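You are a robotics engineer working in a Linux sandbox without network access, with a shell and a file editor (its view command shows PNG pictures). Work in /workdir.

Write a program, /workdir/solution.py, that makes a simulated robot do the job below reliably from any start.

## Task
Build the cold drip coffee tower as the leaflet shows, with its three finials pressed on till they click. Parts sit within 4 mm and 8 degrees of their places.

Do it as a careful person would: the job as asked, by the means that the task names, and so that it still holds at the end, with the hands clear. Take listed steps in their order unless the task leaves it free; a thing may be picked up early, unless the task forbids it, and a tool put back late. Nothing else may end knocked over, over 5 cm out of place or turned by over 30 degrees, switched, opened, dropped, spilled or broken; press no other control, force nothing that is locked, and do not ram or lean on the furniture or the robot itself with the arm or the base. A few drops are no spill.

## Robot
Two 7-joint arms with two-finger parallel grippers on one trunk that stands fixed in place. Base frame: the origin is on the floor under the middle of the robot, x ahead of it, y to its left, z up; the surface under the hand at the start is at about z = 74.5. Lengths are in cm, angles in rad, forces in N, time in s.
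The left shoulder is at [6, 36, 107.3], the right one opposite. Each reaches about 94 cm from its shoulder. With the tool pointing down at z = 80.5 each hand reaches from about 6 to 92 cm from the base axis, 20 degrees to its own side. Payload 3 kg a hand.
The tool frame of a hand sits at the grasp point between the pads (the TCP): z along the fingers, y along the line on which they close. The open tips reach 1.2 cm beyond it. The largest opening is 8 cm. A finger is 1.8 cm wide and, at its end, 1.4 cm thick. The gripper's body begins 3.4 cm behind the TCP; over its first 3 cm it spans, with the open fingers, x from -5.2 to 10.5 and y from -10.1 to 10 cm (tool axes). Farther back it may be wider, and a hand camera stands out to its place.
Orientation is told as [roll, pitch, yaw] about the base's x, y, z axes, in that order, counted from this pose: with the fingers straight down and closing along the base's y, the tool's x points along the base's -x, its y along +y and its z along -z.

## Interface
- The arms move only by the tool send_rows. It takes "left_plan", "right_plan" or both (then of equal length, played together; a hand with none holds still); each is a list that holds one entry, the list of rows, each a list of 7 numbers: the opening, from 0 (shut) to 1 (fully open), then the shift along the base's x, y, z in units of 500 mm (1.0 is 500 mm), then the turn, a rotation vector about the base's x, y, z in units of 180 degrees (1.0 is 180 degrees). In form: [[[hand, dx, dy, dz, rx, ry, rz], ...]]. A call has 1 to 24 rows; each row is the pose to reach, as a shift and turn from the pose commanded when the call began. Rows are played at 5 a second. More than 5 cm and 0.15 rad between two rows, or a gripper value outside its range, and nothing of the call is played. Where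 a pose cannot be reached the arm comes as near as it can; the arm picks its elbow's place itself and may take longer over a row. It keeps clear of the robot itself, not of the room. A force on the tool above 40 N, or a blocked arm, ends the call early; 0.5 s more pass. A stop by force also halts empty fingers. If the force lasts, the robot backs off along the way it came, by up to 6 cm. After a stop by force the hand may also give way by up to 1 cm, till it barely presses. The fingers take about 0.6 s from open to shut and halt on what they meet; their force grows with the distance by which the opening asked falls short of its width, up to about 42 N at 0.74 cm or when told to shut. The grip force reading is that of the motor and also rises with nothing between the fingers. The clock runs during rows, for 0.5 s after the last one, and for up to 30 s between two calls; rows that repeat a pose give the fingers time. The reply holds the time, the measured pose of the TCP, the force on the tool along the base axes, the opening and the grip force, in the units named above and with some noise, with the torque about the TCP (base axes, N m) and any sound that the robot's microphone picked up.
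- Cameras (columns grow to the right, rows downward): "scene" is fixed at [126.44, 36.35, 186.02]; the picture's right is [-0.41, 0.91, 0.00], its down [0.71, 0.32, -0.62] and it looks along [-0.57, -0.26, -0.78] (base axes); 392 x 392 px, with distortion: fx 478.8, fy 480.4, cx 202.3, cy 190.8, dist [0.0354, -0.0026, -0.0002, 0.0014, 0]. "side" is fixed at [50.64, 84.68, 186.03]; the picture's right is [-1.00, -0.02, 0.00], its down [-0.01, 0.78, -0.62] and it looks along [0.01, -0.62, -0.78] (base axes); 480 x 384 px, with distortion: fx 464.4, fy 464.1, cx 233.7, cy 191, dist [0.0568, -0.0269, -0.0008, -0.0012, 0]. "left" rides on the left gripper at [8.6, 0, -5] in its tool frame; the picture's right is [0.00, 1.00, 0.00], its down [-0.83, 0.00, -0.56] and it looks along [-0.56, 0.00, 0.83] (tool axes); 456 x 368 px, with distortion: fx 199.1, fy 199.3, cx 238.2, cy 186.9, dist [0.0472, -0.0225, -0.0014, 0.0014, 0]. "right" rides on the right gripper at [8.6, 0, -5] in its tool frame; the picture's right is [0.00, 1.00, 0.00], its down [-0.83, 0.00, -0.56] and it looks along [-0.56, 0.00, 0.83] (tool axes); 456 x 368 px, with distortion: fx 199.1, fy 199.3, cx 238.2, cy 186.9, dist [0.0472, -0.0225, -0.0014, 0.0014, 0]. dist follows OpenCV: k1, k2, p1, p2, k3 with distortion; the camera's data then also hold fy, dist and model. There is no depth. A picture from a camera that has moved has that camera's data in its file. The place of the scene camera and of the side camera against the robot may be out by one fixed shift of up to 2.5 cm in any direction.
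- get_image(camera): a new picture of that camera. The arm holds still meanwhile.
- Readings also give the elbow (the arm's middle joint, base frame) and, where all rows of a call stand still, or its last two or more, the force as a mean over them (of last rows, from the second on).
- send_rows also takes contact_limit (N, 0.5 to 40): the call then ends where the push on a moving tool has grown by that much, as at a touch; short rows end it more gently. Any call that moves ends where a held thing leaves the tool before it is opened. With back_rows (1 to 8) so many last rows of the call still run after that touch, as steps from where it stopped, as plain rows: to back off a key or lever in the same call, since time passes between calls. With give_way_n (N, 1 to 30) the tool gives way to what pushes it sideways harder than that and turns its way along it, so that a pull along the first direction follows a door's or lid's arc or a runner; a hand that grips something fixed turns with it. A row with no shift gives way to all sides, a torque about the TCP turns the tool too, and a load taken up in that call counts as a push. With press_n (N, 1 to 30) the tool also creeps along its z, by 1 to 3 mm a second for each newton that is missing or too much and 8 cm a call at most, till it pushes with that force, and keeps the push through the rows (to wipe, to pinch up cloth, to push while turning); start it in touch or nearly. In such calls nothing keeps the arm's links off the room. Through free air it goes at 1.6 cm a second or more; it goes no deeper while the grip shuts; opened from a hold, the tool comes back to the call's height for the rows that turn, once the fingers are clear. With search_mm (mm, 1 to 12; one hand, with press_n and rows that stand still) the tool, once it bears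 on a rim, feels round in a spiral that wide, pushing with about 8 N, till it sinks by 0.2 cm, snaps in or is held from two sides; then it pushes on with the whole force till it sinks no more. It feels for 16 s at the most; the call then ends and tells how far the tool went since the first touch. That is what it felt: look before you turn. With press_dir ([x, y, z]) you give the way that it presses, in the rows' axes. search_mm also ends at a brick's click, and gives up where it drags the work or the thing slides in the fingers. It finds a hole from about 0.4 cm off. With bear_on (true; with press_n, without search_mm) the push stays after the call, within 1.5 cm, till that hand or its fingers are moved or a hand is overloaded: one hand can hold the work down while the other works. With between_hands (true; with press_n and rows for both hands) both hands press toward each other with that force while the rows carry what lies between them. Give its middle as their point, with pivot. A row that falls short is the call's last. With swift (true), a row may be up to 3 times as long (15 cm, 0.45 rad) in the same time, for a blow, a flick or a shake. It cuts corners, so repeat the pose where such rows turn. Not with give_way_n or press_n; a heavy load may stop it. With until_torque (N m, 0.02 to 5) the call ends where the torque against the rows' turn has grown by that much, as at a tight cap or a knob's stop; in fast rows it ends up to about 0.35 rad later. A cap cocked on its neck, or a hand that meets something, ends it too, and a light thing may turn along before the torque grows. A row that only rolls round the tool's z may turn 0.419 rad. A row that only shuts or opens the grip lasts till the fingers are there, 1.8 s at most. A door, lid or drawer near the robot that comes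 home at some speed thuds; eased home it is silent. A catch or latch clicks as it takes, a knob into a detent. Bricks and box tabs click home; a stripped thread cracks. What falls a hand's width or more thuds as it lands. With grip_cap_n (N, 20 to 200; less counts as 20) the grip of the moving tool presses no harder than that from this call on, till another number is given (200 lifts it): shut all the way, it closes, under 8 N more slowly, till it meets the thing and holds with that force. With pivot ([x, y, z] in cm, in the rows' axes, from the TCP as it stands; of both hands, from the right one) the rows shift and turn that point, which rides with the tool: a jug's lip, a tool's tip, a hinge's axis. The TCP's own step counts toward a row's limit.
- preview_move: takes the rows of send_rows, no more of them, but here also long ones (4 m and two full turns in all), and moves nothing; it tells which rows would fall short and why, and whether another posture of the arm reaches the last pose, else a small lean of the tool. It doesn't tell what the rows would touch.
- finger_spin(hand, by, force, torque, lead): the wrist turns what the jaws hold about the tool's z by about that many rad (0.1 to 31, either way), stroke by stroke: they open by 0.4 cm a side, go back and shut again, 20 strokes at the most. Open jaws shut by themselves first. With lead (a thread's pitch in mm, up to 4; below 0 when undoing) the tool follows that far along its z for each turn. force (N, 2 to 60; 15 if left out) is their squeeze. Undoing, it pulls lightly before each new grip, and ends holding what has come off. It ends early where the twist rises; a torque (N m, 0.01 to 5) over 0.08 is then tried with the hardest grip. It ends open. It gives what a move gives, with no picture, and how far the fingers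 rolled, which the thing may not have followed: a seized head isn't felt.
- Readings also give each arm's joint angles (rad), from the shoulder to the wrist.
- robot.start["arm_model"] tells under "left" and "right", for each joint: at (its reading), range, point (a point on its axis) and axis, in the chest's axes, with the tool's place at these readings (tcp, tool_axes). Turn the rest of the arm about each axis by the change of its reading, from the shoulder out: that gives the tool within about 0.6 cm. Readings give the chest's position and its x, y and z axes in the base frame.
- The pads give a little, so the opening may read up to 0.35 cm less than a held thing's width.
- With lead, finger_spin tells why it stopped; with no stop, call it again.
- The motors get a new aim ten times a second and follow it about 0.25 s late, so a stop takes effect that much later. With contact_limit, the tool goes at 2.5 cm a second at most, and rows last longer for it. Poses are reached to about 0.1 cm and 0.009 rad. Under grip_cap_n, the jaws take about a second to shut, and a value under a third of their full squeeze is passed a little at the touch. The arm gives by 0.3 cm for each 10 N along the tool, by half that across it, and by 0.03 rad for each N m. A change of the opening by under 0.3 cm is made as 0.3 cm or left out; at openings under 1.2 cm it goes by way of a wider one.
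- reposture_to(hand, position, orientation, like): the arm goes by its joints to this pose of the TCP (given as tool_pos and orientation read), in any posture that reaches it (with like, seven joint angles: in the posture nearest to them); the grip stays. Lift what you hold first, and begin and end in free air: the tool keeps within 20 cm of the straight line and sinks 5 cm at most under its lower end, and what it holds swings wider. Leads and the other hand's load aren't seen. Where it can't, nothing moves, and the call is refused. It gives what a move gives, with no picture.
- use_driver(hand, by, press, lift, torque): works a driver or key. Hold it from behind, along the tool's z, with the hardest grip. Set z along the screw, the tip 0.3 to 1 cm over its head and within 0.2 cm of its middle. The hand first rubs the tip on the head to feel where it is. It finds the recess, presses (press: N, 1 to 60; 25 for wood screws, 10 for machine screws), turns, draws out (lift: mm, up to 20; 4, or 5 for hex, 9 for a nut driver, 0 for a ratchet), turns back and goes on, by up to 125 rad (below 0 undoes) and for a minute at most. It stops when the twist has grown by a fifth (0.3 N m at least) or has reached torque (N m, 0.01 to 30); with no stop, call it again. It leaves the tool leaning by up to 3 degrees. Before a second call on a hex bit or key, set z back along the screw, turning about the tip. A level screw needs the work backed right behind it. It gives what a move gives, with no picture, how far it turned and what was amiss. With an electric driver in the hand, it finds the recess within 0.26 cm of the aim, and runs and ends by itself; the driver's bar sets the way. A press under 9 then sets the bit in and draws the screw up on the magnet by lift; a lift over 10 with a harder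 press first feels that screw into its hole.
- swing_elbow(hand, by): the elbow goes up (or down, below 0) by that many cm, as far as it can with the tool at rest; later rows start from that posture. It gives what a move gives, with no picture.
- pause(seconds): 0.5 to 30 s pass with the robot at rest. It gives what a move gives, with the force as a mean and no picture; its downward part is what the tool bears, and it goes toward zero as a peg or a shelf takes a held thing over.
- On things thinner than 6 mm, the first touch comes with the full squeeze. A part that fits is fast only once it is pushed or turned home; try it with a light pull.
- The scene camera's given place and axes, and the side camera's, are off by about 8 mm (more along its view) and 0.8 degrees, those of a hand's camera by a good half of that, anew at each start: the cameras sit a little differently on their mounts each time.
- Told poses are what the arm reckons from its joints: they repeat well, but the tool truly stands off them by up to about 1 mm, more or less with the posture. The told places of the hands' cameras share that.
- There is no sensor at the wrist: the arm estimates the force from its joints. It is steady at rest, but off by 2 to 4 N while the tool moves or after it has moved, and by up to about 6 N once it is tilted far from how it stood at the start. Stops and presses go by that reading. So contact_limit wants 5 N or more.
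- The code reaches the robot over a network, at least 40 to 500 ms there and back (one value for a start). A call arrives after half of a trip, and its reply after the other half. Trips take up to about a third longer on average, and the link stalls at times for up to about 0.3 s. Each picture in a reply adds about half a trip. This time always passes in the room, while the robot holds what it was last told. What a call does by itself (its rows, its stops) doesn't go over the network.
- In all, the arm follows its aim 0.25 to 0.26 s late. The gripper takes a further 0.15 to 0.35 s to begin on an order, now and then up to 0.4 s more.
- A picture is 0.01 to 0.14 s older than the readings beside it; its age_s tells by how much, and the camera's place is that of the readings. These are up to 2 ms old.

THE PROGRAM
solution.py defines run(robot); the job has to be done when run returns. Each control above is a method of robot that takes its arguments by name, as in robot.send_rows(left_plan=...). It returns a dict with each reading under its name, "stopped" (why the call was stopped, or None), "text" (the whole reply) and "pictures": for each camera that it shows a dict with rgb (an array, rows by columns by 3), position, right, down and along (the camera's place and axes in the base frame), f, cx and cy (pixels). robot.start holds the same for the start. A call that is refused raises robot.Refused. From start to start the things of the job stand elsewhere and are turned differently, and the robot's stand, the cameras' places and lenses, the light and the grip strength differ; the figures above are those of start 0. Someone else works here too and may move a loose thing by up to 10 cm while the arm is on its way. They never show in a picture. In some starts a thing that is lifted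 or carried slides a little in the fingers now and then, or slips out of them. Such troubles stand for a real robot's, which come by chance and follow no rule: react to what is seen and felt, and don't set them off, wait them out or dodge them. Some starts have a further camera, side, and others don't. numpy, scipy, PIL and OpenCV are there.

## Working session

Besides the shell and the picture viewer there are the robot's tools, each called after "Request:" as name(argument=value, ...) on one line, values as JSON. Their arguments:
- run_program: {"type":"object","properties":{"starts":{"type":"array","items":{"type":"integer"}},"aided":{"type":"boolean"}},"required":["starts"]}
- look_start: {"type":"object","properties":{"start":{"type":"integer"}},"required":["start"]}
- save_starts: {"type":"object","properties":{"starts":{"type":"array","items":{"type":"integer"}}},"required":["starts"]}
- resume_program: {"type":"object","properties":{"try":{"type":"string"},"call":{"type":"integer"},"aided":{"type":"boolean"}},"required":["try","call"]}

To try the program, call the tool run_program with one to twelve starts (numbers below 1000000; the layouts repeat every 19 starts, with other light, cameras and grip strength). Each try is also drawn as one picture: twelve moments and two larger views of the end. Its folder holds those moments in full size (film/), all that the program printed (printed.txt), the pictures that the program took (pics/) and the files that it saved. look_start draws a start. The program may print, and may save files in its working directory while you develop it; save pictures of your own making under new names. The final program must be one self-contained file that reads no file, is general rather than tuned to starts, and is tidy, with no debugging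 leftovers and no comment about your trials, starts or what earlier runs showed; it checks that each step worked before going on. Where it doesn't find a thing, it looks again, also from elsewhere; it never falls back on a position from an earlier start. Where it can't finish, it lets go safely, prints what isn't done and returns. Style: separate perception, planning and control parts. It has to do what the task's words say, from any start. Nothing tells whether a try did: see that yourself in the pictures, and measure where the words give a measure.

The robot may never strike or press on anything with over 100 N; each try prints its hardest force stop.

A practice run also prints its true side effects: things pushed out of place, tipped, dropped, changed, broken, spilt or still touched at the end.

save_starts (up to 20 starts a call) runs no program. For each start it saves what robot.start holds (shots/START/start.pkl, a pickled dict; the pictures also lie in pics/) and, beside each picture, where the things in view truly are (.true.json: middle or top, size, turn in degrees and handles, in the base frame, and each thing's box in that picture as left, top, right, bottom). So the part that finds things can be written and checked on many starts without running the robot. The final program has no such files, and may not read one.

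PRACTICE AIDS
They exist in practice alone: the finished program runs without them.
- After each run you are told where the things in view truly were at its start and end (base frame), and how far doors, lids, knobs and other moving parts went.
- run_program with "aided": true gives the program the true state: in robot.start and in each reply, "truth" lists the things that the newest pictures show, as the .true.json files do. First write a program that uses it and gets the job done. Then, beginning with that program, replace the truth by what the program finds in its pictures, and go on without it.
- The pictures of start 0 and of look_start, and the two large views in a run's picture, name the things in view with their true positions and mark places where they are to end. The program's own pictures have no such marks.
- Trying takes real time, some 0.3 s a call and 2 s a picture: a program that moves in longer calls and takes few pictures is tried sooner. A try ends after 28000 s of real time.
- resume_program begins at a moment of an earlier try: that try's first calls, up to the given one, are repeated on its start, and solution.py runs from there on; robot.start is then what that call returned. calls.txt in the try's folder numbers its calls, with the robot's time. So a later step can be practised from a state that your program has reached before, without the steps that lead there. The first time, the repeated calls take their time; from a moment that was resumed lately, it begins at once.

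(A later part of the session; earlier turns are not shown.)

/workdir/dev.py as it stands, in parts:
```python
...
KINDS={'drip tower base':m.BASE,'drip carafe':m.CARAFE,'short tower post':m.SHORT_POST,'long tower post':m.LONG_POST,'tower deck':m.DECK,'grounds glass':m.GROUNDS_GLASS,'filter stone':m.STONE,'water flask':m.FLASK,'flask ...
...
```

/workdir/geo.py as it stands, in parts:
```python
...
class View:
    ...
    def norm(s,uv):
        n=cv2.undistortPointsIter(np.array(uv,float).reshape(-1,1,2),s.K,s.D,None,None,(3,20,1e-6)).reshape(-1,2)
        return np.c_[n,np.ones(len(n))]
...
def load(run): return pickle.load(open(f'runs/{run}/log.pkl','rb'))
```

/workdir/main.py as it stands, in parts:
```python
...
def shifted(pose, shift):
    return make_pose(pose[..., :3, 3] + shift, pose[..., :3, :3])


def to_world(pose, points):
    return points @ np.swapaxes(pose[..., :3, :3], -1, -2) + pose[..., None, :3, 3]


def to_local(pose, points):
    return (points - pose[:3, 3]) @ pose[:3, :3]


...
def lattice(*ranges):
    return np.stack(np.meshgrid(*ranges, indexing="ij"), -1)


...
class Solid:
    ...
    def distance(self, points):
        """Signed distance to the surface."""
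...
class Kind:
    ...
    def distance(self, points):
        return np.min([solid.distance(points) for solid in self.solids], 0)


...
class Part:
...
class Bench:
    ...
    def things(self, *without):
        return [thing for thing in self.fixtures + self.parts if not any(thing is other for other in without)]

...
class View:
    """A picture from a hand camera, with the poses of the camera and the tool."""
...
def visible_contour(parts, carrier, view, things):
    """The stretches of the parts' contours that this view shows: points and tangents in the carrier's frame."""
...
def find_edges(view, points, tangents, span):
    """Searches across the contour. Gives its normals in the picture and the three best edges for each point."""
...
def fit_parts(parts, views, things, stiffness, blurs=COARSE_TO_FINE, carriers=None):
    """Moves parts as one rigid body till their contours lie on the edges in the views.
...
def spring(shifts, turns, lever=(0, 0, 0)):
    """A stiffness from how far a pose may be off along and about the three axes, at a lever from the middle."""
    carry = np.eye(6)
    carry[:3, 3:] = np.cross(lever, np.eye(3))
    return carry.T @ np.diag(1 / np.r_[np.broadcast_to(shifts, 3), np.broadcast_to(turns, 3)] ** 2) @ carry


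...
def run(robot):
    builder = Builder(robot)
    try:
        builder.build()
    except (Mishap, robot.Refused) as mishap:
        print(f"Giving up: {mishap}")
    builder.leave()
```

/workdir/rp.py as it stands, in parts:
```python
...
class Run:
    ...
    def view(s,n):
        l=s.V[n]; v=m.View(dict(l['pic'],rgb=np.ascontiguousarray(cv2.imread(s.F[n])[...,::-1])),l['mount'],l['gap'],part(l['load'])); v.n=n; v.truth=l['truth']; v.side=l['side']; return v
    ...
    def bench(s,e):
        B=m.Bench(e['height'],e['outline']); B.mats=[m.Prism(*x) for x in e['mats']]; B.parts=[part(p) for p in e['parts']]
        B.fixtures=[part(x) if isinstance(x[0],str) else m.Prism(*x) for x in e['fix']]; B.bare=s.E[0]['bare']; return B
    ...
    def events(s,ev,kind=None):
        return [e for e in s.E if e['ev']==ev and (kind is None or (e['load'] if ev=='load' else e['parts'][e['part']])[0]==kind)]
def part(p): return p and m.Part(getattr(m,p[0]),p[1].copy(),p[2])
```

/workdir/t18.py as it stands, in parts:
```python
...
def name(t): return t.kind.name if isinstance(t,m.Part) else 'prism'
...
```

```bash
cd /workdir && cat src/f_find.py
```

```text
# ---- Finding the table, the mats, the leaflet and the parts ----------------------------

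RANDOM = np.random.default_rng(0)


def evolve(score, population, spread, rounds=8, keep=16, children=16):
    """A random search for the parameters with the highest score."""
    for k in range(rounds + 1):
        values = score(population)
        order = np.argsort(-values)[:keep]
        best, value = population[order[0]], values[order[0]]
        offspring = np.repeat(population[order], children, 0)
        population = np.r_[population[order], offspring + RANDOM.normal(size=offspring.shape) * spread * 0.72 ** k]
    return best, float(value)


def flat_poses(parameters, height):
    """Poses on a level surface from x, y and yaw."""
    return make_pose(parameters[..., :3] * [1, 1, 0] + UP * height, turn(parameters[..., 2:3] * UP))


def find_table(evidence, height):
    grid = lattice(np.arange(10.0, 125), np.arange(-95.0, 96), [height])[:, :, 0]
    colours = evidence.at(grid)
    wood = ndimage.binary_opening(colours[..., TABLE] + colours[..., MAT] + colours[..., BOARD] > 0.55, iterations=2)
    labels, _ = ndimage.label(ndimage.binary_dilation(wood, iterations=2))
    top = wood & (labels == 1 + np.argmax(np.bincount(labels.ravel())[1:]))
    return cv2.convexHull(grid[top][:, :2].astype(np.float32))[:, 0].astype(float)


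def find_mats(evidence, bench):
    step, (low, high) = 0.3, (bench.outline.min(0), bench.outline.max(0))
    grid = lattice(np.arange(low[0], high[0], step), np.arange(low[1], high[1], step), [bench.height + MAT_HEIGHT])[:, :, 0]
    colours = evidence.at(grid)
    contrast = colours[..., MAT] - colours[..., TABLE]
    labels, count = ndimage.label(ndimage.binary_opening((contrast > 0.2) & (bench.inset(grid) > 0), iterations=2))
    side = np.c_[np.ones(30), np.linspace(-0.95, 0.95, 30)]
    rim = np.r_[side, -side, side[:, ::-1], -side[:, ::-1]]

    def score(boxes):
        def band(grow):
            local = np.pad(rim * boxes[:, None, 3:] + grow * np.trunc(rim), ((0, 0), (0, 0), (0, 1)))
            return sample(contrast, (to_world(flat_poses(boxes, 0), local)[..., 1::-1] - low[::-1]) / step).mean(1)
        return band(-0.25) + band(-1.0) - band(0.25) - band(1.0)

    mats = []
    for label in np.flatnonzero(np.bincount(labels.ravel())[1:] * step ** 2 > 120) + 1:
        centre, size, angle = cv2.minAreaRect(grid[labels == label][:, :2].astype(np.float32))
        start = np.array([[*centre, np.radians(angle), size[0] / 2, size[1] / 2]])
        box, _ = evolve(score, start, [0.6, 0.6, 0.04, 0.6, 0.6], rounds=12)
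        section = [(-box[3], -1), (box[3], -1), (box[3], MAT_HEIGHT), (-box[3], MAT_HEIGHT)]
        mats.append(Prism(flat_poses(box, bench.height), section, box[4]))
    return mats


def find_bare(evidence, bench):
    """Places with some flat and empty table or mat around them."""
    low, high = bench.outline.min(0), bench.outline.max(0)
    grid = lattice(np.arange(low[0], high[0]), np.arange(low[1], high[1]), [0.0])[:, :, 0]
    grid[..., 2] = bench.floor(grid)
    colours = evidence.at(grid)
    empty = ndimage.minimum_filter(ndimage.uniform_filter(colours[..., TABLE] + colours[..., MAT], 3), 5) > 0.55
    flat = ndimage.maximum_filter(grid[..., 2], 7) == ndimage.minimum_filter(grid[..., 2], 7)
    return grid[::2, ::2][(empty & flat & (bench.inset(grid) > 7))[::2, ::2]]


def find_leaflet(evidence, bench):
    """The leaflet is a white board that leans back from a front edge on the table."""
    board = np.r_[lattice(np.arange(3.0, 24, 4), np.arange(-18.0, 19, 6)).reshape(-1, 2),
                  lattice([0.8], np.arange(-20.0, 21, 2))[0], lattice(np.arange(2.0, 20, 2), [-20.2, 20.2]).reshape(-1, 2)]
    board = np.c_[0.5 * board[:, 0], board[:, 1], 0.7 + 0.866 * board[:, 0]]
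    beside = np.r_[lattice([-1.0], np.arange(-22.0, 23, 2), [0]).reshape(-1, 3),
                   lattice(np.arange(0.0, 8), [-22.0, 22.0], [0]).reshape(-1, 3)]

    def score(places):
        poses = flat_poses(places, bench.height)
        on, off = (evidence.at(to_world(poses, points)) for points in (board, beside))
        return (on[..., WHITE] - on[..., TABLE]).mean(1) + 0.6 * (off[..., TABLE] - off[..., WHITE]).mean(1)

    places = lattice(np.arange(45.0, 105, 3), np.arange(-48.0, 49, 6), np.arange(-0.8, 0.9, 0.2)).reshape(-1, 3)
    place, value = evolve(score, places, [1.5, 3, 0.08], keep=8, children=8)
    return [Prism(flat_poses(place, bench.height), LEAFLET_SECTION, LEAFLET_HALF_WIDTH + 0.5)] if value > 0.55 else []


class ColourSpace:
    """The materials that the views show at each point of a block of space."""

    def __init__(self, evidence, bench, low, high, step):
        self.low, self.step = np.array(low, float), step
        self.grid = lattice(*[np.arange(a, b, step, dtype=np.float32) for a, b in zip(low, high)])
        self.values = np.stack([evidence.at(layer) for layer in np.moveaxis(self.grid, 2, 0)], 2)
        self.values[bench.inset(self.grid[:, :, 0]) < -1] = 0

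    def erase(self, thing, margin):
        """Takes away what a known thing explains."""
        first = np.maximum((thing.centre - thing.reach - margin - self.low) // self.step, 0).astype(int)
        block = tuple(slice(a, a + int(2 * (thing.reach + margin) / self.step) + 2) for a in first)
        self.values[block][thing.distance(self.grid[block]) < margin] = 0

    def at(self, points, materials):
        cells = np.clip(((points - self.low) / self.step + 0.5).astype(int), 0, np.array(self.values.shape[:3]) - 1)
        return self.values[cells[..., 0], cells[..., 1], cells[..., 2], materials]

    def seeds(self, kind, count):
        """The places that look most like the middle of a part of this kind."""
        width = np.clip(kind.radius * 0.4, 0.4, 3.0) / self.step
        likeness = self.values[..., kind.colour] - 0.5 * (self.values[..., TABLE] + self.values[..., MAT])
        likeness = ndimage.gaussian_filter(likeness, (width, width, min(width, 0.3 * kind.height / self.step)), mode="nearest")
        best, layer = likeness.max(2), likeness.argmax(2)
        peaks = np.argwhere((best == ndimage.maximum_filter(best, int(2 * max(kind.radius, 1.5) / self.step) | 1)) & (best > 0.08))
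        peaks = peaks[np.argsort(-best[tuple(peaks.T)])[:count]]
        return [self.grid[i, j, layer[i, j]].astype(float) for i, j in peaks]


def pose_from(kind, centre, axis):
    axes = swing(UP, unit(axis))
    return make_pose(centre - axes @ kind.middle, axes)


def guesses(kind, seed, space, bench):
    """Poses near a seed in which the part stands, lies or leans and fills the space of its colours."""
    chosen = RANDOM.permutation(np.flatnonzero(kind.colours < SHADE))[:110]
    core = kind.skin[chosen] - min(0.3, kind.height / 4) * kind.normals[chosen]
    shell = (kind.skin + 1.3 * kind.normals)[RANDOM.permutation(len(kind.skin))[:90]]

    def poses(rows):
        axis = unit(rows[..., 3:])
        lift = bench.floor(rows[..., :3]) + kind.rest_height(axis) + rows[..., 2]
        return pose_from(kind, rows[..., :3] * [1, 1, 0] + lift[..., None] * UP, axis)

    def score(rows):
        placed = poses(rows)
        within, around = to_world(placed, core), to_world(placed, shell)
        value = space.at(within, kind.colours[chosen]) - 0.3 * (space.at(within, TABLE) + space.at(within, MAT))
        above = around[..., 2] > bench.height + 0.3
        beside = (space.at(around, kind.colour) * above).sum(1) / (above.sum(1) + 1)
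        return value.mean(1) - 0.6 * beside - 0.02 * np.abs(rows[:, 2]) - (rows[:, 2] < -1.1) - (rows[:, 2] > 3)

    found = []
    for lean, wobble in ((0, 0), (0.6, 0.12), (np.pi / 2, 0.12))[:1 if kind in (BASE, HOLDER) else 3]:
        count = 500 if lean else 150
        axes = np.sin(lean) * heading(RANDOM.uniform(0, 2 * np.pi, count)) + np.cos(lean) * UP
        places = seed[:2] + RANDOM.normal(size=(count, 2)) * 0.3 * kind.radius
        places += axes[:, :2] * RANDOM.uniform(-0.35, 0.35, (count, 1)) * kind.height
        population = np.c_[places, RANDOM.uniform(0, 1.2, count), axes]
        row, value = evolve(score, population, [0.5, 0.5, 0.4, wobble, wobble, wobble], rounds=6, keep=10, children=12)
        found.append((value, poses(row)))
    top = max(value for value, _ in found)
    return [pose for value, pose in found if value > max(0.1, top - 0.15)]


def best_views(centre, views, count):
    """The nearest views that show a place."""
    shown = [view for view in views if view.shows(view.project(centre[None]))[0]]
    return sorted(shown, key=lambda view: np.linalg.norm(view.eye - centre))[:count]


def colour_match(part, views, evidence, things):
    """How far the part shows in its own colours, and its main colour ends at its outline."""
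    kind, hits, spills = part.kind, np.zeros((SHADE, 2)), [np.zeros(5)]
    chosen = np.flatnonzero(kind.colours < SHADE)[::max(1, len(kind.skin) // 250)]
    colours = kind.colours[chosen]
    points, normals = to_world(part.pose, kind.skin[chosen]), kind.normals[chosen] @ part.pose[:3, :3].T
    for view in views:
        image, pixels = evidence.images[view], view.project(points)
        shows = view.shows(pixels) & ((unit(view.eye - points) * normals).sum(1) > 0.3)
        shows[shows] = ~hidden(points[shows], view.eye, [part, *things, *load_of(view)])
        values = sample(image, pixels[shows]) / 255
        matches = values[np.arange(len(values)), colours[shows]] + 0.3 * (1 - values[:, SHADE])
        np.add.at(hits, colours[shows], np.c_[matches, np.ones(len(values))])
        hull = cv2.convexHull(view.project(to_world(part.pose, kind.skin + 0.5 * kind.normals)).astype(np.float32))[:, 0]
        rim = np.concatenate([np.linspace(a, b, 1 + int(np.linalg.norm(a - b)), False) for a, b in zip(hull, np.roll(hull, -1, 0))])
        rim += 1.5 * unit(rim - rim.mean(0))
        spills.append(sample(image, rim[view.shows(rim)])[:, kind.colour] / 255)
    weights = np.sqrt(hits[:, 1])
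    match = (hits[:, 0] / (hits[:, 1] + 1e-6)) @ weights / (weights.sum() + 1e-6)
    return float(match * (1 - np.concatenate(spills).mean()) ** 2)


def with_best_spin(kind, pose, evidence):
    """Turns the base or a deck about its axis to where its three pins or holes show."""
    spins = pose @ spun(np.arange(0, 2 * np.pi / 3, 0.02))
    colours = evidence.at(to_world(spins, PIN_PLACES + UP * (kind.height - (0.6 if kind is BASE else 0))))
    return spins[np.argmin(ndimage.uniform_filter1d(colours[..., BOARD].sum(1), 5, mode="wrap"))]


def variants(kind, pose):
    """A guess, and the same turned end for end where it lies."""
    axis = pose[:3, 2]
    return [pose] + [pose_from(kind, Part(kind, pose).centre, -axis)] * bool(axis[2] < 0.6 and not kind.keyed)


def rests(part, bench, things):
    """1 where the part bears on something; less where it hovers over that, or reaches into it."""
    drops = np.arange(0, 2.1, 0.1)
    points = (part.skin(200) - np.multiply.outer(drops, UP)[:, None]).astype(np.float32)
    near = [thing for thing in bench.mats + bench.stands + things
            if np.linalg.norm(thing.centre - part.centre) < thing.reach + part.reach + 2]
    gaps = np.array([part.centre[2] - part.kind.rest_height(part.axis) - bench.height - drops]
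                    + [thing.distance(points).min(1) for thing in near])
    bears = (gaps < np.minimum(gaps[:, :1], 0) - 0.1).any(0)
    misfit = max(drops[np.argmax(np.r_[bears[:-1], True])] - 0.15, -gaps[:, 0].min())
    return 0.7 + 0.3 * float(np.exp(-(misfit / {FINIAL: 0.5, DECK: 2.0}.get(part.kind, 0.9)) ** 4))


def examine(kind, pose, evidence, bench, things):
    """Fits a guess to the views and scores it by edges, colours and how it rests."""
    views = best_views(Part(kind, pose).centre, evidence.views, 5)
    if len(views) < 2:
        return Part(kind, pose)
    if kind.keyed:
        pose = with_best_spin(kind, pose, evidence)
    lean = 0.01 if kind in (BASE, HOLDER) else 0.15
    motion, edges = fit_parts([Part(kind, pose)], views, things, spring(0.6, [lean, lean, 0.15]))
    part = Part(kind, motion @ pose)
    part.score = float(np.sqrt(edges * colour_match(part, views, evidence, things))) * rests(part, bench, things)
    return part


class Gleam:
    """The brass that some views show round a place. Being a mirror, brass is sure to show its
    colour only where it reflects the light from above."""

    def __init__(self, centre, views, evidence):
        self.views, self.maps, self.totals = views, [], []
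        self.points, self.normals, colours, self.areas = FINIAL.solids[0].surface(0.27)
        self.bore = colours == DARK
        for view in views:
            window = Evidence.silhouette(view, centre + 2.3 * unit(FINIAL.skin - FINIAL.middle))
            colours = evidence.images[view].astype(np.float32) / 255
            brass = (colours[..., BRASS] + colours[..., WHITE]) * window
            self.maps.append(np.dstack([brass, colours[..., [TABLE, MAT, BOARD]].sum(2)]))
            depth = (centre - view.eye) @ view.pose[:3, 2]
            self.totals.append(brass.sum() * depth ** 3 / np.linalg.norm(centre - view.eye) / view.focal.prod())

    def overlap(self, poses):
        """How well a finial in each of these poses accounts for it, from 0 to 1."""
        points = to_world(poses, self.points).astype(np.float32)
        normals = (self.normals @ np.swapaxes(poses[:, :3, :3], 1, 2)).astype(np.float32)
        shares = []
        for view, image, total in zip(self.views, self.maps, self.totals):
            towards = unit(view.eye - points.mean((0, 1))).astype(np.float32)
            facing = np.maximum(normals @ towards, 0)
            lit = np.clip(3 * (2 * facing * normals[..., 2] - towards[2]) + 0.5, 0, 1)
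            brass, floor = np.moveaxis(sample(image, view.project(points)), -1, 0)
            right = (facing * np.where(self.bore, 0.3, 1) * brass) @ self.areas
            wrong = (facing * np.where(self.bore, floor, lit * (1 - brass) + (1 - lit) * floor)) @ self.areas
            shares.append(right / (np.maximum(total, right) + wrong + 0.1))
        return np.mean(shares, 0)


def finial_near(seed, evidence, bench, things):
    """The finial that best accounts for the brass near a place, however it is turned."""
    views = best_views(seed, evidence.views, 7)
    around = seed + 0.7 * np.r_[np.eye(3), -np.eye(2, 3)]
    views = [view for view in views if hidden(around, view.eye, things + load_of(view)).sum() < 2][:5]
    if len(views) < 2:
        return Part(FINIAL, make_pose(seed))
    gleam, found = Gleam(seed, views, evidence), []
    for tilt, wobble, bonus in ((0, 0, -0.02), (np.pi / 2, 0.25, 0), (2.5, 0.25, -0.02)):
        axes = np.sin(tilt) * heading(RANDOM.uniform(0, 2 * np.pi, 400)) + np.cos(tilt) * UP
        rows = np.c_[seed + RANDOM.normal(size=(400, 3)) * [0.4, 0.4, 0.6], axes]
        row, _ = evolve(lambda rows: gleam.overlap(pose_from(FINIAL, rows[:, :3], rows[:, 3:])), rows,
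                        [0.25] * 3 + [wobble] * 3, rounds=7, keep=10, children=10)
        pose = pose_from(FINIAL, row[:3], row[3:])
        motion, edges = fit_parts([Part(FINIAL, pose)], views, things, spring(0.15, 0.4 * wobble + 0.002), COARSE_TO_FINE[1:])
        part = Part(FINIAL, motion @ pose)
        part.score = float(np.sqrt(edges * gleam.overlap(part.pose[None])[0])) * rests(part, bench, things) + bonus
        found.append(part)
    return max(found, key=lambda part: part.score)


def clash(part, thing):
    """Whether the two cannot both be there."""
    def overlap(a, b):
        return (b.distance(to_world(a.pose, a.kind.skin)) < -0.25).mean() > 0.12

    if np.linalg.norm(part.centre - thing.centre) > part.reach + thing.reach:
        return False
    if not isinstance(thing, Part):
        return overlap(part, thing)
    twin = thing.kind is part.kind and np.linalg.norm(part.centre - thing.centre) < 1.2
    return twin or overlap(part, thing) or overlap(thing, part)


def best_set(candidates, wanted):
    """The candidates that fit together and have the highest score in all."""
    sets = [[]]
    for part in sorted(candidates, key=lambda part: -part.score):
        clashes = {other for other in set(itertools.chain(*sets)) if clash(part, other)}
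        sets += [chosen + [part] for chosen in sets
                 if not clashes.intersection(chosen) and sum(other.kind is part.kind for other in chosen) < wanted[part.kind]]
        sets = sorted(sets, key=lambda chosen: -sum(other.score - LEAST_SCORE for other in chosen))[:200]
    return sets[0]


def find_parts(wanted, views, bench, known, low, high, height=15):
    """Looks between two corners of the table for parts, given as kinds with counts, beside the known things."""
    found, space = [], None
    for group in SEARCH_ORDER:
        kinds, things, candidates = [kind for kind in group if wanted.get(kind)], known + found, []
        if not kinds:
            continue
        evidence = Evidence(views, bench, things)
        if space is None or (found and found[-1].kind in (BASE, DECK)):
            space = ColourSpace(evidence, bench, [*low, bench.height + 0.4], [*high, bench.height + height], 0.6)
        for thing in things:
            space.erase(thing, 0.4 if isinstance(thing, Part) else 1.5)
        for kind in kinds:
            for seed in space.seeds(kind, wanted[kind] + 3):
                poses = guesses(kind, seed, space, bench)
                if kind is FINIAL:
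                    candidates += [finial_near(Part(kind, pose).centre, evidence, bench, things) for pose in poses[:1]]
                else:
                    candidates += [examine(kind, other, evidence, bench, things)
                                   for pose in poses for other in variants(kind, pose)]
        found += best_set([part for part in candidates if part.score > LEAST_SCORE
                           and not any(clash(part, other) for other in things)], wanted)
    return found


LEAST_SCORE, SURE_SCORE = 0.35, 0.55
SEARCH_ORDER = [(BASE, DECK), (SHORT_POST, LONG_POST, HOLDER), (CARAFE, GROUNDS_GLASS, FLASK), (STONE, LID), (FINIAL,)]
CONTENTS = {BASE: 1, DECK: 2, SHORT_POST: 3, LONG_POST: 3, CARAFE: 1, GROUNDS_GLASS: 1, FLASK: 1, STONE: 1, LID: 1, FINIAL: 3}


def stands_under(part, bench):
    """The peg of a post that stands on a mat, or the battens under a deck there."""
    floor = bench.floor(part.centre)
    foot = np.r_[part.centre[:2], floor]
    if floor == bench.height or part.axis[2] < 0.98:
        return []
    if part.kind is DECK:
        axes = max((part.pose @ spun(np.arange(3) * 2 * np.pi / 3))[:, :3, :3], key=lambda axes: abs(axes[0, 0]))
        return [Prism(make_pose(foot + axes @ place, axes), BATTEN_SECTION, 0.6) for place in BATTEN_PLACES]
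    return [Part(PEG, make_pose(foot))] if part.kind in (SHORT_POST, LONG_POST) else []


def survey_bench(views, height):
    bench = Bench(height)
    evidence = Evidence(views, bench)
    bench.outline = find_table(evidence, height)
    bench.mats, bench.fixtures = find_mats(evidence, bench), find_leaflet(evidence, bench)
    bench.bare = find_bare(evidence, bench)
    found = find_parts({**CONTENTS, HOLDER: 2}, views, bench, bench.things(), bench.outline.min(0), bench.outline.max(0))
    bench.parts = [part for part in found if part.kind is not HOLDER]
    bench.fixtures += [part for part in found if part.kind is HOLDER]
    bench.stands = [stand for part in bench.parts for stand in stands_under(part, bench)]
    return bench
```

```bash
cd /workdir
cat > t29.py <<'EOF'
# collects carry episodes: believed load at pick, view numbers, true centre in tool per view
from rp import *
out=[]
for d in sorted(os.listdir('runs')):
    if not os.path.exists(f'runs/{d}/log.pkl') or d<'011': continue
    R=Run(d); ep=None; loads=R.events('load')
    for l in R.V:
        if not l['load']: ep=None; continue
        if ep is None: ep=dict(run=d,load=l['load'],views=[],true=[],gaps=[]); out.append(ep)
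        if len(ep['views'])>=4: continue
        v=m.View(dict(l['pic'],rgb=np.zeros((368,456,3),'u1')),l['mount']); ld=part(ep['load']); w=m.Part(ld.kind,v.tool@ld.pose)
        T=[m.to_local(v.tool,np.array(t['centre'])) for t in l['truth'] if KINDS.get(t['name']) is ld.kind]
        T=[c for c in T if np.linalg.norm(c-ld.centre)<2.6]
        ep['views'].append(l['n']); ep['true'].append(T[0] if T else ld.centre); ep['gaps'].append(l['gap'])
        ep['e']=min(range(len(loads)),key=lambda i:abs(loads[i]['views'][0]-l['n'])) if loads else None
out=[e for e in out if len(e['views'])>=2 and e['e'] is not None]
pickle.dump(out,open('cache/eps.pkl','wb')); print(len(out))
EOF
cat > t30.py <<'EOF'
from rp import *
import sys,time
E=pickle.load(open('cache/eps.pkl','rb')); run=functools.lru_cache(1)(Run)
def shares(p,V,th):
    a=[];r=[]
    for v in V:
        pts,tan=m.visible_contour([p],v.tool,v,th)
        if not len(pts): continue
        _,off,st=m.find_edges(v,m.to_world(v.tool,pts),tan@v.tool[:3,:3].T,2)
        a.append((st*np.exp(-.5*(off/.6)**2)).max(1)); r.append(np.abs(tan@p.axis)<.1)
    a=np.concatenate(a);r=np.concatenate(r); return a.mean(),a[r].mean(),r.sum()//len(V)
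def pinch(p,gap):
    return p.distance(m.lattice([-.7,0,.7],[-gap/2,gap/2],np.linspace(-.6,1.1,6)).reshape(-1,3)).min()
def fitted(L,V,th,shift,stiff,blurs):
    s=m.Part(L.kind,m.shifted(L.pose,shift)); mo,sh=m.fit_parts([s],V,th,stiff,blurs,[v.tool for v in V]); return m.Part(L.kind,mo@s.pose,sh)
if __name__=='__main__':
  for k,e in enumerate(E):
    if e['load'][0] not in sys.argv[1:]: continue
    R=run(e['run']); th=R.bench(R.events('load')[e['e']]).things(); L=part(e['load']); V=[R.view(n) for n in e['views'][-3:]]
    s=f"{k} {e['run'][1:3]}_{e['run'][9:]} {L.kind.name[:5]} true{e['true'][-1]-L.centre} pinch {pinch(L,V[-1].gap):.2f}"
    kept=fitted(L,V,th,0,m.spring([.03,.03,.05],.003,-L.centre),m.FINE)
    free=m.spring([0.03,0.03,0.3],[0.003,0.08,0.003],-L.centre)
    M=[fitted(L,V,th,x*m.UP,free,m.COARSE_TO_FINE) for x in np.arange(-.4,3.1,.4)]
    M=[p for p in M if abs(pinch(p,V[-1].gap))<.3 and np.linalg.norm(p.centre-L.centre)>.3]
    s+=' kept %.2f/%.2f n%d'%shares(kept,V,th)
    if M:
        b=max(M,key=lambda p:sum(shares(p,V,th)[:2])); s+=' moved %.2f/%.2f n%d'%shares(b,V,th)+f' {b.centre-L.centre}'
    print(s,flush=True)
EOF
export OMP_NUM_THREADS=1; python t29.py; (python t30.py SHORT_POST LONG_POST > o1.txt &  python t30.py FINIAL CARAFE GROUNDS_GLASS FLASK STONE LID > o2.txt; wait); cat o1.txt | cut -c1-130
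```

```text
154
1 11_3 short true[-0.15 -0.17  0.09] pinch -0.03 kept 0.80/0.67 n36 moved 0.66/0.44 n42 [-0.13  0.04  0.72]
2 11_3 short true[-0.13  0.15  0.1 ] pinch -0.03 kept 0.77/0.59 n39 moved 0.66/0.44 n42 [-0.13  0.03  0.78]
3 11_3 short true[-0.2  -0.04  0.05] pinch 0.02 kept 0.82/0.71 n36 moved 0.77/0.62 n32 [ 0.03  0.02 -0.3 ]
7 11_3 long  true[-0.12  0.07 -0.07] pinch -0.03 kept 0.61/0.57 n35 moved 0.48/0.34 n44 [-0.16  0.05  0.88]
8 11_3 long  true[-0.15  0.01 -0.01] pinch -0.03 kept 0.59/0.53 n38 moved 0.48/0.41 n44 [-0.2   0.03  0.93]
9 11_3 long  true[-0.13  0.08  1.31] pinch -0.08 kept 0.55/0.41 n34 moved 0.63/0.53 n43 [-0.06  0.02  1.42]
13 11_8 short true[ 0.03 -0.12  0.14] pinch -0.03 kept 0.84/0.71 n34 moved 0.68/0.40 n43 [-0.17 -0.01  0.8 ]
14 11_8 short true[-0.1  -0.17  0.04] pinch -0.03 kept 0.82/0.70 n31 moved 0.63/0.37 n42 [-0.17 -0.01  0.91]
15 11_8 short true[ 0.05 -0.07  0.08] pinch -0.03 kept 0.79/0.70 n34 moved 0.72/0.58 n34 [ 0.03  0.01 -0.31]
19 11_8 long  true[ 0.13 -0.05  0.08] pinch 0.02 kept 0.75/0.75 n37 moved 0.69/0.57 n38 [ 0.1   0.01 -0.42]
20 11_8 long  true[ 0.08 -0.    0.02] pinch -0.03 kept 0.76/0.74 n36 moved 0.56/0.41 n44 [-0.15  0.    0.78]
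21 11_8 long  true[0.13 0.   0.07] pinch -0.03 kept 0.77/0.76 n33 moved 0.72/0.58 n34 [ 0.1 -0.  -0.3]
26 11_9 short true[0.06 0.14 0.02] pinch -0.03 kept 0.81/0.74 n36 moved 0.69/0.42 n41 [-0.14  0.06  0.83]
27 11_9 short true[-0.12  0.    0.12] pinch 0.02 kept 0.78/0.67 n35 moved 0.65/0.38 n44 [-0.16  0.03  0.82]
28 11_9 short true[-0.05  0.05  0.02] pinch 0.02 kept 0.80/0.72 n35 moved 0.71/0.56 n36 [ 0.01  0.04 -0.3 ]
33 11_9 long  true[ 0.05 -0.02 -0.03] pinch 0.02 kept 0.67/0.66 n46 moved 0.59/0.46 n42 [ 0.04  0.03 -0.31]
34 11_9 long  true[ 0.13 -0.04  0.01] pinch 0.02 kept 0.76/0.60 n44 moved 0.61/0.42 n44 [-0.15  0.01  0.88]
35 11_9 long  true[ 0.11 -0.03  0.03] pinch 0.02 kept 0.77/0.65 n43 moved 0.65/0.42 n43 [-0.18  0.    0.83]
39 12_1 short true[ 0.04 -0.18  0.05] pinch 0.02 kept 0.66/0.59 n39 moved 0.62/0.42 n45 [-0.15 -0.    0.44]
40 12_1 short true[ 0.03 -0.11  0.06] pinch 0.02 kept 0.64/0.56 n39 moved 0.65/0.45 n45 [-0.28 -0.    1.22]
41 12_1 short true[ 0.06 -0.06  0.17] pinch -0.03 kept 0.61/0.55 n37 moved 0.62/0.50 n42 [-0.13  0.    0.27]
42 12_1 short true[-0.82 -0.12 -0.11] pinch -0.03 kept 0.44/0.39 n45 moved 0.44/0.36 n45 [-0.15 -0.01  0.34]
43 12_1 short true[-0.06 -0.04  0.16] pinch -0.08 kept 0.52/0.47 n35 moved 0.57/0.41 n35 [0.02 0.06 0.46]
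46 12_14 short true[ 0.01 -0.11  0.04] pinch 0.02 kept 0.60/0.56 n43 moved 0.61/0.40 n42 [-0.25 -0.    1.14]
47 12_14 short true[-0.16 -0.07 -0.  ] pinch 0.02 kept 0.69/0.54 n45 moved 0.61/0.37 n45 [-0.23 -0.02  1.06]
48 12_14 short true[-0.11 -0.09  2.  ] pinch -0.48 kept 0.50/0.24 n26 moved 0.63/0.56 n28 [-0.11  0.    2.15]
52 12_14 long  true[-0.05 -0.02 -0.01] pinch 0.02 kept 0.66/0.63 n43 moved 0.62/0.54 n35 [ 0.03  0.02 -0.36]
53 12_14 long  true[-0.04 -0.06 -0.11] pinch 0.02 kept 0.67/0.52 n45 moved 0.62/0.48 n44 [-0.09 -0.    0.33]
54 12_14 long  true[-0.02 -0.02  0.1 ] pinch -0.03 kept 0.71/0.53 n41 moved 0.69/0.54 n42 [-0.01  0.02  0.34]
63 12_16 short true[0.11 0.13 0.04] pinch -0.03 kept 0.86/0.72 n34 moved 0.65/0.43 n43 [-0.11  0.    0.82]
64 12_16 short true[0.1  0.02 0.06] pinch -0.03 kept 0.77/0.75 n35 moved 0.71/0.62 n32 [ 0.02 -0.   -0.3 ]
65 12_16 short true[0.07 0.13 0.02] pinch -0.03 kept 0.79/0.72 n35 moved 0.74/0.61 n35 [ 0.08  0.01 -0.33]
69 12_16 long  true[0.   0.01 0.03] pinch 0.02 kept 0.69/0.66 n42 moved 0.60/0.45 n41 [ 0.04  0.02 -0.3 ]
70 12_16 long  true[ 0.09  0.04 -0.01] pinch 0.02 kept 0.76/0.65 n44 moved 0.65/0.41 n43 [ 0.08  0.01 -0.33]
71 12_16 long  true[0.04 0.03 0.02] pinch -0.03 kept 0.80/0.69 n43 moved 0.66/0.43 n44 [ 0.08  0.01 -0.33]
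80 12_3 short true[-0.07 -0.14  0.01] pinch 0.02 kept 0.80/0.65 n34 moved 0.75/0.56 n33 [ 0.06  0.03 -0.31]
81 12_3 short true[-0.02  0.1   0.07] pinch -0.03 kept 0.79/0.66 n39 moved 0.67/0.46 n43 [-0.14  0.02  0.74]
82 12_3 short true[-0.1  -0.    0.01] pinch -0.03 kept 0.80/0.68 n39 moved 0.64/0.45 n43 [-0.14  0.05  0.81]
86 12_3 long  true[-0.04  0.06 -0.01] pinch -0.03 kept 0.59/0.56 n36 moved 0.46/0.36 n44 [-0.13  0.05  0.84]
87 12_3 long  true[-0.15 -0.01  0.01] pinch 0.02 kept 0.61/0.56 n35 moved 0.51/0.40 n44 [-0.22  0.03  0.93]
88 12_3 long  true[-0.09  0.07  2.25] pinch -0.53 kept 0.54/0.19 n23 moved 0.60/0.51 n27 [-0.09  0.01  2.35]
96 12_5 short true[-0.11  0.22  0.11] pinch 0.02 kept 0.80/0.69 n46 moved 0.74/0.61 n36 [ 0.01  0.   -0.32]
97 12_5 short true[0.13 0.22 0.08] pinch 0.02 kept 0.73/0.66 n44 moved 0.63/0.46 n44 [-0.17 -0.02  0.84]
98 12_5 short true[-0.2   0.17 -0.01] pinch -0.03 kept 0.68/0.52 n42 moved 0.68/0.60 n33 [-0.01  0.01 -0.41]
103 12_5 long  true[ 0.    0.07 -0.05] pinch 0.02 kept 0.62/0.52 n35 moved 0.57/0.41 n46 [-0.08  0.02  0.36]
104 12_5 long  true[-0.   -0.04  0.06] pinch -0.03 kept 0.68/0.53 n32 moved 0.62/0.40 n36 [ 0.02 -0.01 -0.3 ]
105 12_5 long  true[-0.01 -0.03 -0.06] pinch -0.03 kept 0.67/0.52 n34 moved 0.60/0.37 n44 [-0.17  0.01  0.87]
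112 12_6 short true[-0.14  0.    0.03] pinch 0.02 kept 0.69/0.62 n48 moved 0.61/0.36 n41 [-0.25 -0.    1.25]
113 12_6 short true[-0.02  0.12  0.07] pinch 0.02 kept 0.71/0.60 n45 moved 0.63/0.37 n42 [-0.25  0.03  1.26]
114 12_6 short true[-0.11 -0.08  0.03] pinch -0.03 kept 0.71/0.63 n46 moved 0.63/0.34 n42 [-0.23  0.03  0.87]
118 12_6 long  true[-0.03  0.02  0.13] pinch -0.03 kept 0.68/0.50 n41 moved 0.64/0.45 n42 [-0.06  0.02  0.3 ]
119 12_6 long  true[ 0.01 -0.07  0.09] pinch -0.03 kept 0.62/0.67 n32 moved 0.49/0.45 n41 [-0.18  0.    0.85]
120 12_6 long  true[0.01 0.03 0.08] pinch -0.03 kept 0.76/0.63 n31 moved 0.69/0.47 n40 [-0.05  0.03  0.33]
129 12_8 short true[ 0.04 -0.04  0.04] pinch 0.02 kept 0.80/0.64 n36 moved 0.72/0.46 n42 [-0.11  0.02  0.29]
130 12_8 short true[-0.09 -0.12  0.09] pinch 0.02 kept 0.79/0.65 n37 moved 0.63/0.37 n44 [-0.18  0.02  0.92]
131 12_8 short true[ 0.1  -0.15  0.05] pinch 0.02 kept 0.80/0.69 n34 moved 0.75/0.62 n35 [ 0.06  0.02 -0.3 ]
135 12_8 long  true[ 0.05 -0.02  0.07] pinch 0.02 kept 0.76/0.74 n34 moved 0.53/0.38 n43 [-0.15  0.03  0.83]
136 12_8 long  true[ 0.19 -0.09  0.13] pinch -0.03 kept 0.75/0.76 n34 moved 0.54/0.40 n43 [-0.13 -0.01  0.84]
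137 12_8 long  true[ 0.11 -0.02  0.04] pinch -0.03 kept 0.75/0.74 n34 moved 0.54/0.40 n42 [-0.1   0.04  0.77]
148 12_9 short true[0.05 0.05 0.09] pinch 0.02 kept 0.81/0.76 n36 moved 0.68/0.41 n42 [-0.14  0.02  0.81]
149 12_9 short true[-0.03  0.01  0.13] pinch -0.03 kept 0.78/0.69 n36 moved 0.65/0.41 n42 [-0.19  0.02  0.9 ]
150 12_9 short true[-0.01  0.09  0.05] pinch -0.03 kept 0.79/0.72 n36 moved 0.64/0.39 n41 [-0.16  0.02  0.81]
```

```bash
cd /workdir && sort -k3,3 -s o2.txt | cut -c1-125
```

```text
0 11_3 caraf true[-0.02  0.03 -0.46] pinch -0.05 kept 0.37/0.34 n179 moved 0.74/0.73 n121 [ 0.09  0.05 -0.48]
12 11_8 caraf true[ 0.03 -0.16  0.06] pinch 0.00 kept 0.66/0.66 n143 moved 0.48/0.45 n77 [-0.06 -0.02 -0.38]
25 11_9 caraf true[-0.1   0.01  0.06] pinch -0.05 kept 0.60/0.61 n161 moved 0.41/0.41 n91 [-0.1   0.02 -0.35]
38 12_1 caraf true[-0.09 -0.21  0.04] pinch 0.00 kept 0.53/0.54 n179 moved 0.31/0.31 n221 [-0.09 -0.01  0.45]
45 12_14 caraf true[-0.01 -0.1  -0.02] pinch -0.05 kept 0.47/0.46 n217 moved 0.31/0.28 n183 [-0.11 -0.02 -0.29]
62 12_16 caraf true[-0.08  0.13  0.04] pinch -0.10 kept 0.62/0.62 n174 moved 0.50/0.48 n87 [-0.02  0.01 -0.54]
79 12_3 caraf true[-0.01  0.01 -0.47] pinch -0.05 kept 0.32/0.30 n180 moved 0.75/0.75 n110 [ 0.1   0.06 -0.54]
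95 12_5 caraf true[-0.09  0.2   0.2 ] pinch -0.05 kept 0.63/0.64 n183 moved 0.44/0.44 n143 [-0.03 -0.   -0.42]
111 12_6 caraf true[-0.06 -0.06  0.08] pinch 0.00 kept 0.54/0.53 n202 moved 0.35/0.33 n159 [-0.04  0.03 -0.39]
128 12_8 caraf true[-0.03 -0.13  0.12] pinch 0.00 kept 0.67/0.68 n139 moved 0.44/0.40 n64 [-0.07 -0.02 -0.41]
147 12_9 caraf true[-0.08 -0.01  0.07] pinch 0.00 kept 0.60/0.60 n159 moved 0.43/0.43 n86 [-0.08  0.   -0.38]
6 11_3 filte true[-0.1  -0.15  0.  ] pinch -0.10 kept 0.69/0.66 n92 moved 0.62/0.58 n94 [ 0.18  0.   -0.43]
18 11_8 filte true[ 0.12 -0.13  0.07] pinch -0.05 kept 0.68/0.65 n104 moved 0.47/0.38 n108 [-0.03 -0.05  0.35]
32 11_9 filte true[ 0.06  0.07 -0.02] pinch -0.10 kept 0.60/0.58 n100 moved 0.56/0.54 n103 [ 0.14  0.06 -0.36]
51 12_14 filte true[-0.04 -0.15 -0.02] pinch -0.10 kept 0.60/0.54 n98
68 12_16 filte true[0.16 0.21 0.01] pinch -0.10 kept 0.74/0.70 n99 moved 0.54/0.45 n103 [-0.12  0.1   0.41]
85 12_3 filte true[-0.11 -0.14  0.01] pinch -0.10 kept 0.71/0.69 n94 moved 0.57/0.50 n96 [-0.11 -0.01  0.32]
102 12_5 filte true[-0.18  0.24  0.09] pinch -0.10 kept 0.69/0.63 n96 moved 0.51/0.41 n99 [-0.12  0.02  0.39]
117 12_6 filte true[-0.12 -0.02  0.1 ] pinch -0.10 kept 0.62/0.58 n95
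134 12_8 filte true[ 0.04 -0.11  0.08] pinch -0.05 kept 0.65/0.62 n103 moved 0.48/0.39 n105 [-0.05 -0.04  0.33]
11 11_8 finia true[0. 0. 0.] pinch -0.08 kept 0.36/0.36 n16 moved 0.63/0.64 n15 [-0.31 -0.01  0.46]
23 11_8 finia true[-0.1   0.07 -0.01] pinch -0.03 kept 0.63/0.64 n14 moved 0.63/0.68 n14 [-0.3   0.02  0.17]
37 11_9 finia true[ 0.08 -0.09  0.03] pinch -0.03 kept 0.66/0.67 n17 moved 0.30/0.29 n16 [-0.09  0.02  0.54]
44 12_14 finia true[ 0.03  0.01 -0.01] pinch -0.03 kept 0.66/0.66 n15 moved 0.39/0.44 n16 [-0.31  0.04  0.69]
56 12_14 finia true[0. 0. 0.] pinch -0.03 kept 0.71/0.71 n16 moved 0.50/0.53 n15 [-0.25  0.02  0.38]
57 12_14 finia true[ 0.06 -0.03  0.17] pinch -0.08 kept 0.56/0.65 n17 moved 0.84/0.84 n18 [-0.11  0.03  0.31]
58 12_14 finia true[ 0.    0.05 -0.05] pinch -0.08 kept 0.66/0.64 n16 moved 0.18/0.20 n18 [-0.02 -0.02  0.87]
73 12_16 finia true[ 0.06  0.   -0.04] pinch -0.03 kept 0.71/0.71 n15 moved 0.25/0.29 n16 [-0.03  0.04  0.76]
74 12_16 finia true[0.04 0.03 0.01] pinch -0.08 kept 0.74/0.71 n14 moved 0.25/0.26 n16 [-0.14 -0.01  0.67]
75 12_16 finia true[0. 0. 0.] pinch -0.08 kept 0.78/0.78 n16 moved 0.30/0.31 n16 [-0.07 -0.02  0.77]
78 12_3 finia true[-0.21  0.01 -0.16] pinch -0.08 kept 0.53/0.54 n33 moved 0.37/0.37 n33 [ 0.12  0.01 -0.42]
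90 12_3 finia true[-0.14 -0.06 -0.03] pinch -0.08 kept 0.66/0.66 n34 moved 0.41/0.32 n35 [0.15 0.   0.75]
91 12_3 finia true[0.01 0.04 0.15] pinch -0.08 kept 0.55/0.55 n36 moved 0.34/0.32 n42 [-0.22 -0.01  0.54]
92 12_3 finia true[0. 0. 0.] pinch -0.08 kept 0.63/0.69 n15 moved 0.16/0.18 n17 [0.02 0.03 0.77]
93 12_3 finia true[-0.12  0.08 -0.07] pinch -0.03 kept 0.67/0.65 n17 moved 0.25/0.22 n17 [-0.14  0.03  0.67]
94 12_5 finia true[ 0.1  -0.05  0.07] pinch -0.03 kept 0.47/0.47 n42 moved 0.22/0.21 n46 [-0.17  0.    0.56]
107 12_5 finia true[0. 0. 0.] pinch -0.08 kept 0.38/0.32 n15 moved 0.49/0.42 n13 [ 0.04  0.04 -0.45]
108 12_5 finia true[-0.02  0.02  0.07] pinch -0.03 kept 0.44/0.44 n39 moved 0.33/0.32 n44 [-0.05 -0.06  0.33]
109 12_5 finia true[-0.06  0.21  0.09] pinch -0.08 kept 0.75/0.73 n15 moved 0.29/0.31 n15 [-0.03 -0.02  0.84]
110 12_5 finia true[0. 0. 0.] pinch -0.04 kept 0.45/0.45 n31 moved 0.40/0.40 n32 [-0.21 -0.    0.25]
122 12_6 finia true[0. 0. 0.] pinch -0.03 kept 0.63/0.63 n39 moved 0.25/0.25 n42 [ 0.18 -0.01  0.46]
123 12_6 finia true[-0.05  0.02 -0.02] pinch -0.08 kept 0.61/0.61 n15 moved 0.27/0.26 n15 [-0.15 -0.01  0.92]
124 12_6 finia true[ 0.11  0.19 -0.02] pinch -0.03 kept 0.70/0.70 n15 moved 0.29/0.30 n17 [ 0.04 -0.04  0.49]
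139 12_8 finia true[ 0.07 -0.05  0.02] pinch -0.03 kept 0.78/0.82 n17 moved 0.37/0.42 n16 [ 0.17  0.   -0.28]
140 12_8 finia true[-0.03 -0.07  0.04] pinch -0.03 kept 0.79/0.79 n17 moved 0.27/0.22 n17 [-0.14  0.02  0.56]
141 12_8 finia true[0. 0. 0.] pinch -0.08 kept 0.70/0.70 n14 moved 0.66/0.42 n11 [-0.02  0.01 -0.59]
142 12_8 finia true[0. 0. 0.] pinch -0.03 kept 0.76/0.75 n30 moved 0.40/0.40 n30 [ 0.05  0.02 -0.36]
143 12_8 finia true[0. 0. 0.] pinch -0.03 kept 0.63/0.63 n25 moved 0.33/0.33 n32 [-0.11 -0.01  0.65]
144 12_8 finia true[0. 0. 0.] pinch -0.03 kept 0.48/0.48 n33 moved 0.34/0.34 n37 [-0.09 -0.03  0.37]
59 12_14 flask true[-0.02  0.   -0.02] pinch -0.05 kept 0.44/0.34 n157 moved 0.20/0.20 n145 [-0.02 -0.   -0.34]
60 12_14 flask true[ 0.05 -0.01 -0.  ] pinch -0.05 kept 0.53/0.57 n110 moved 0.44/0.40 n136 [-0.07  0.02  0.9 ]
76 12_16 flask true[ 0.04 -0.05  0.03] pinch -0.05 kept 0.64/0.66 n131 moved 0.41/0.40 n132 [-0.15  0.02  0.34]
125 12_6 flask true[0.09 0.01 0.05] pinch -0.05 kept 0.29/0.32 n121 moved 0.29/0.21 n128 [0.04 0.01 0.31]
126 12_6 flask true[ 0.07 -0.05 -0.03] pinch 0.00 kept 0.88/0.88 n72 moved 0.62/0.62 n83 [-0.52  0.01 -0.61]
145 12_8 flask true[ 0.15 -0.14  0.06] pinch -0.05 kept 0.76/0.76 n92 moved 0.46/0.42 n123 [-0.13 -0.03  0.34]
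5 11_3 groun true[-0.04 -0.02  0.05] pinch -0.05 kept 0.62/0.65 n121 moved 0.51/0.47 n123 [-0.13  0.06  0.29]
17 11_8 groun true[-0.1  -0.06  0.09] pinch -0.05 kept 0.64/0.67 n112 moved 0.55/0.62 n95 [ 0.08  0.04 -0.33]
30 11_9 groun true[-0.15 -0.1   0.1 ] pinch -0.05 kept 0.43/0.42 n171 moved 0.21/0.19 n199 [-0.13  0.01  0.58]
31 11_9 groun true[0.02 0.11 0.06] pinch -0.05 kept 0.84/0.84 n73 moved 0.29/0.37 n119 [-0.52  0.06 -0.83]
50 12_14 groun true[ 0.08 -0.09 -0.1 ] pinch 0.00 kept 0.50/0.50 n145 moved 0.39/0.37 n140 [-0.1   0.    0.31]
67 12_16 groun true[ 0.16 -0.01  0.11] pinch -0.05 kept 0.71/0.71 n64 moved 0.65/0.63 n86 [0.08 0.03 0.32]
84 12_3 groun true[-0.07 -0.06  0.09] pinch -0.10 kept 0.62/0.63 n121 moved 0.50/0.47 n123 [-0.19  0.02  0.31]
100 12_5 groun true[-0.12  0.05  0.08] pinch -0.10 kept 0.43/0.42 n160 moved 0.23/0.21 n193 [-0.09 -0.03  0.71]
101 12_5 groun true[0.03 0.18 0.28] pinch -0.05 kept 0.81/0.81 n92 moved 0.47/0.57 n117 [-0.42 -0.02 -0.51]
116 12_6 groun true[ 0.   -0.01 -0.13] pinch 0.00 kept 0.64/0.64 n100 moved 0.61/0.61 n95 [0.23 0.03 0.33]
133 12_8 groun true[-0.07 -0.1   0.05] pinch -0.05 kept 0.62/0.64 n111 moved 0.53/0.62 n96 [ 0.08  0.05 -0.32]
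152 12_9 groun true[-0.08 -0.09  0.08] pinch -0.05 kept 0.42/0.41 n167 moved 0.19/0.17 n199 [-0.12  0.    0.59]
153 12_9 groun true[-0.03  0.1   0.02] pinch 0.00 kept 0.84/0.84 n76 moved 0.40/0.27 n133 [-0.34  0.01  0.03]
24 11_9 lid true[0.06 0.07 0.08] pinch -0.04 kept 0.74/0.74 n106 moved 0.31/0.32 n102 [-0.07  0.03  0.53]
61 12_14 lid true[-0.03  0.01  0.37] pinch -0.08 kept 0.36/0.35 n123 moved 0.65/0.64 n123 [-0.04  0.02  0.42]
77 12_16 lid true[ 0.02 -0.05  0.01] pinch -0.08 kept 0.68/0.68 n129 moved 0.30/0.31 n134 [0.05 0.01 0.66]
127 12_6 lid true[-0.03 -0.03 -0.09] pinch -0.03 kept 0.66/0.64 n126 moved 0.32/0.31 n122 [-0.16  0.05  0.42]
146 12_8 lid true[ 0.06 -0.02  0.08] pinch -0.03 kept 0.76/0.75 n123 moved 0.35/0.34 n122 [-0.03  0.05  0.45]
```

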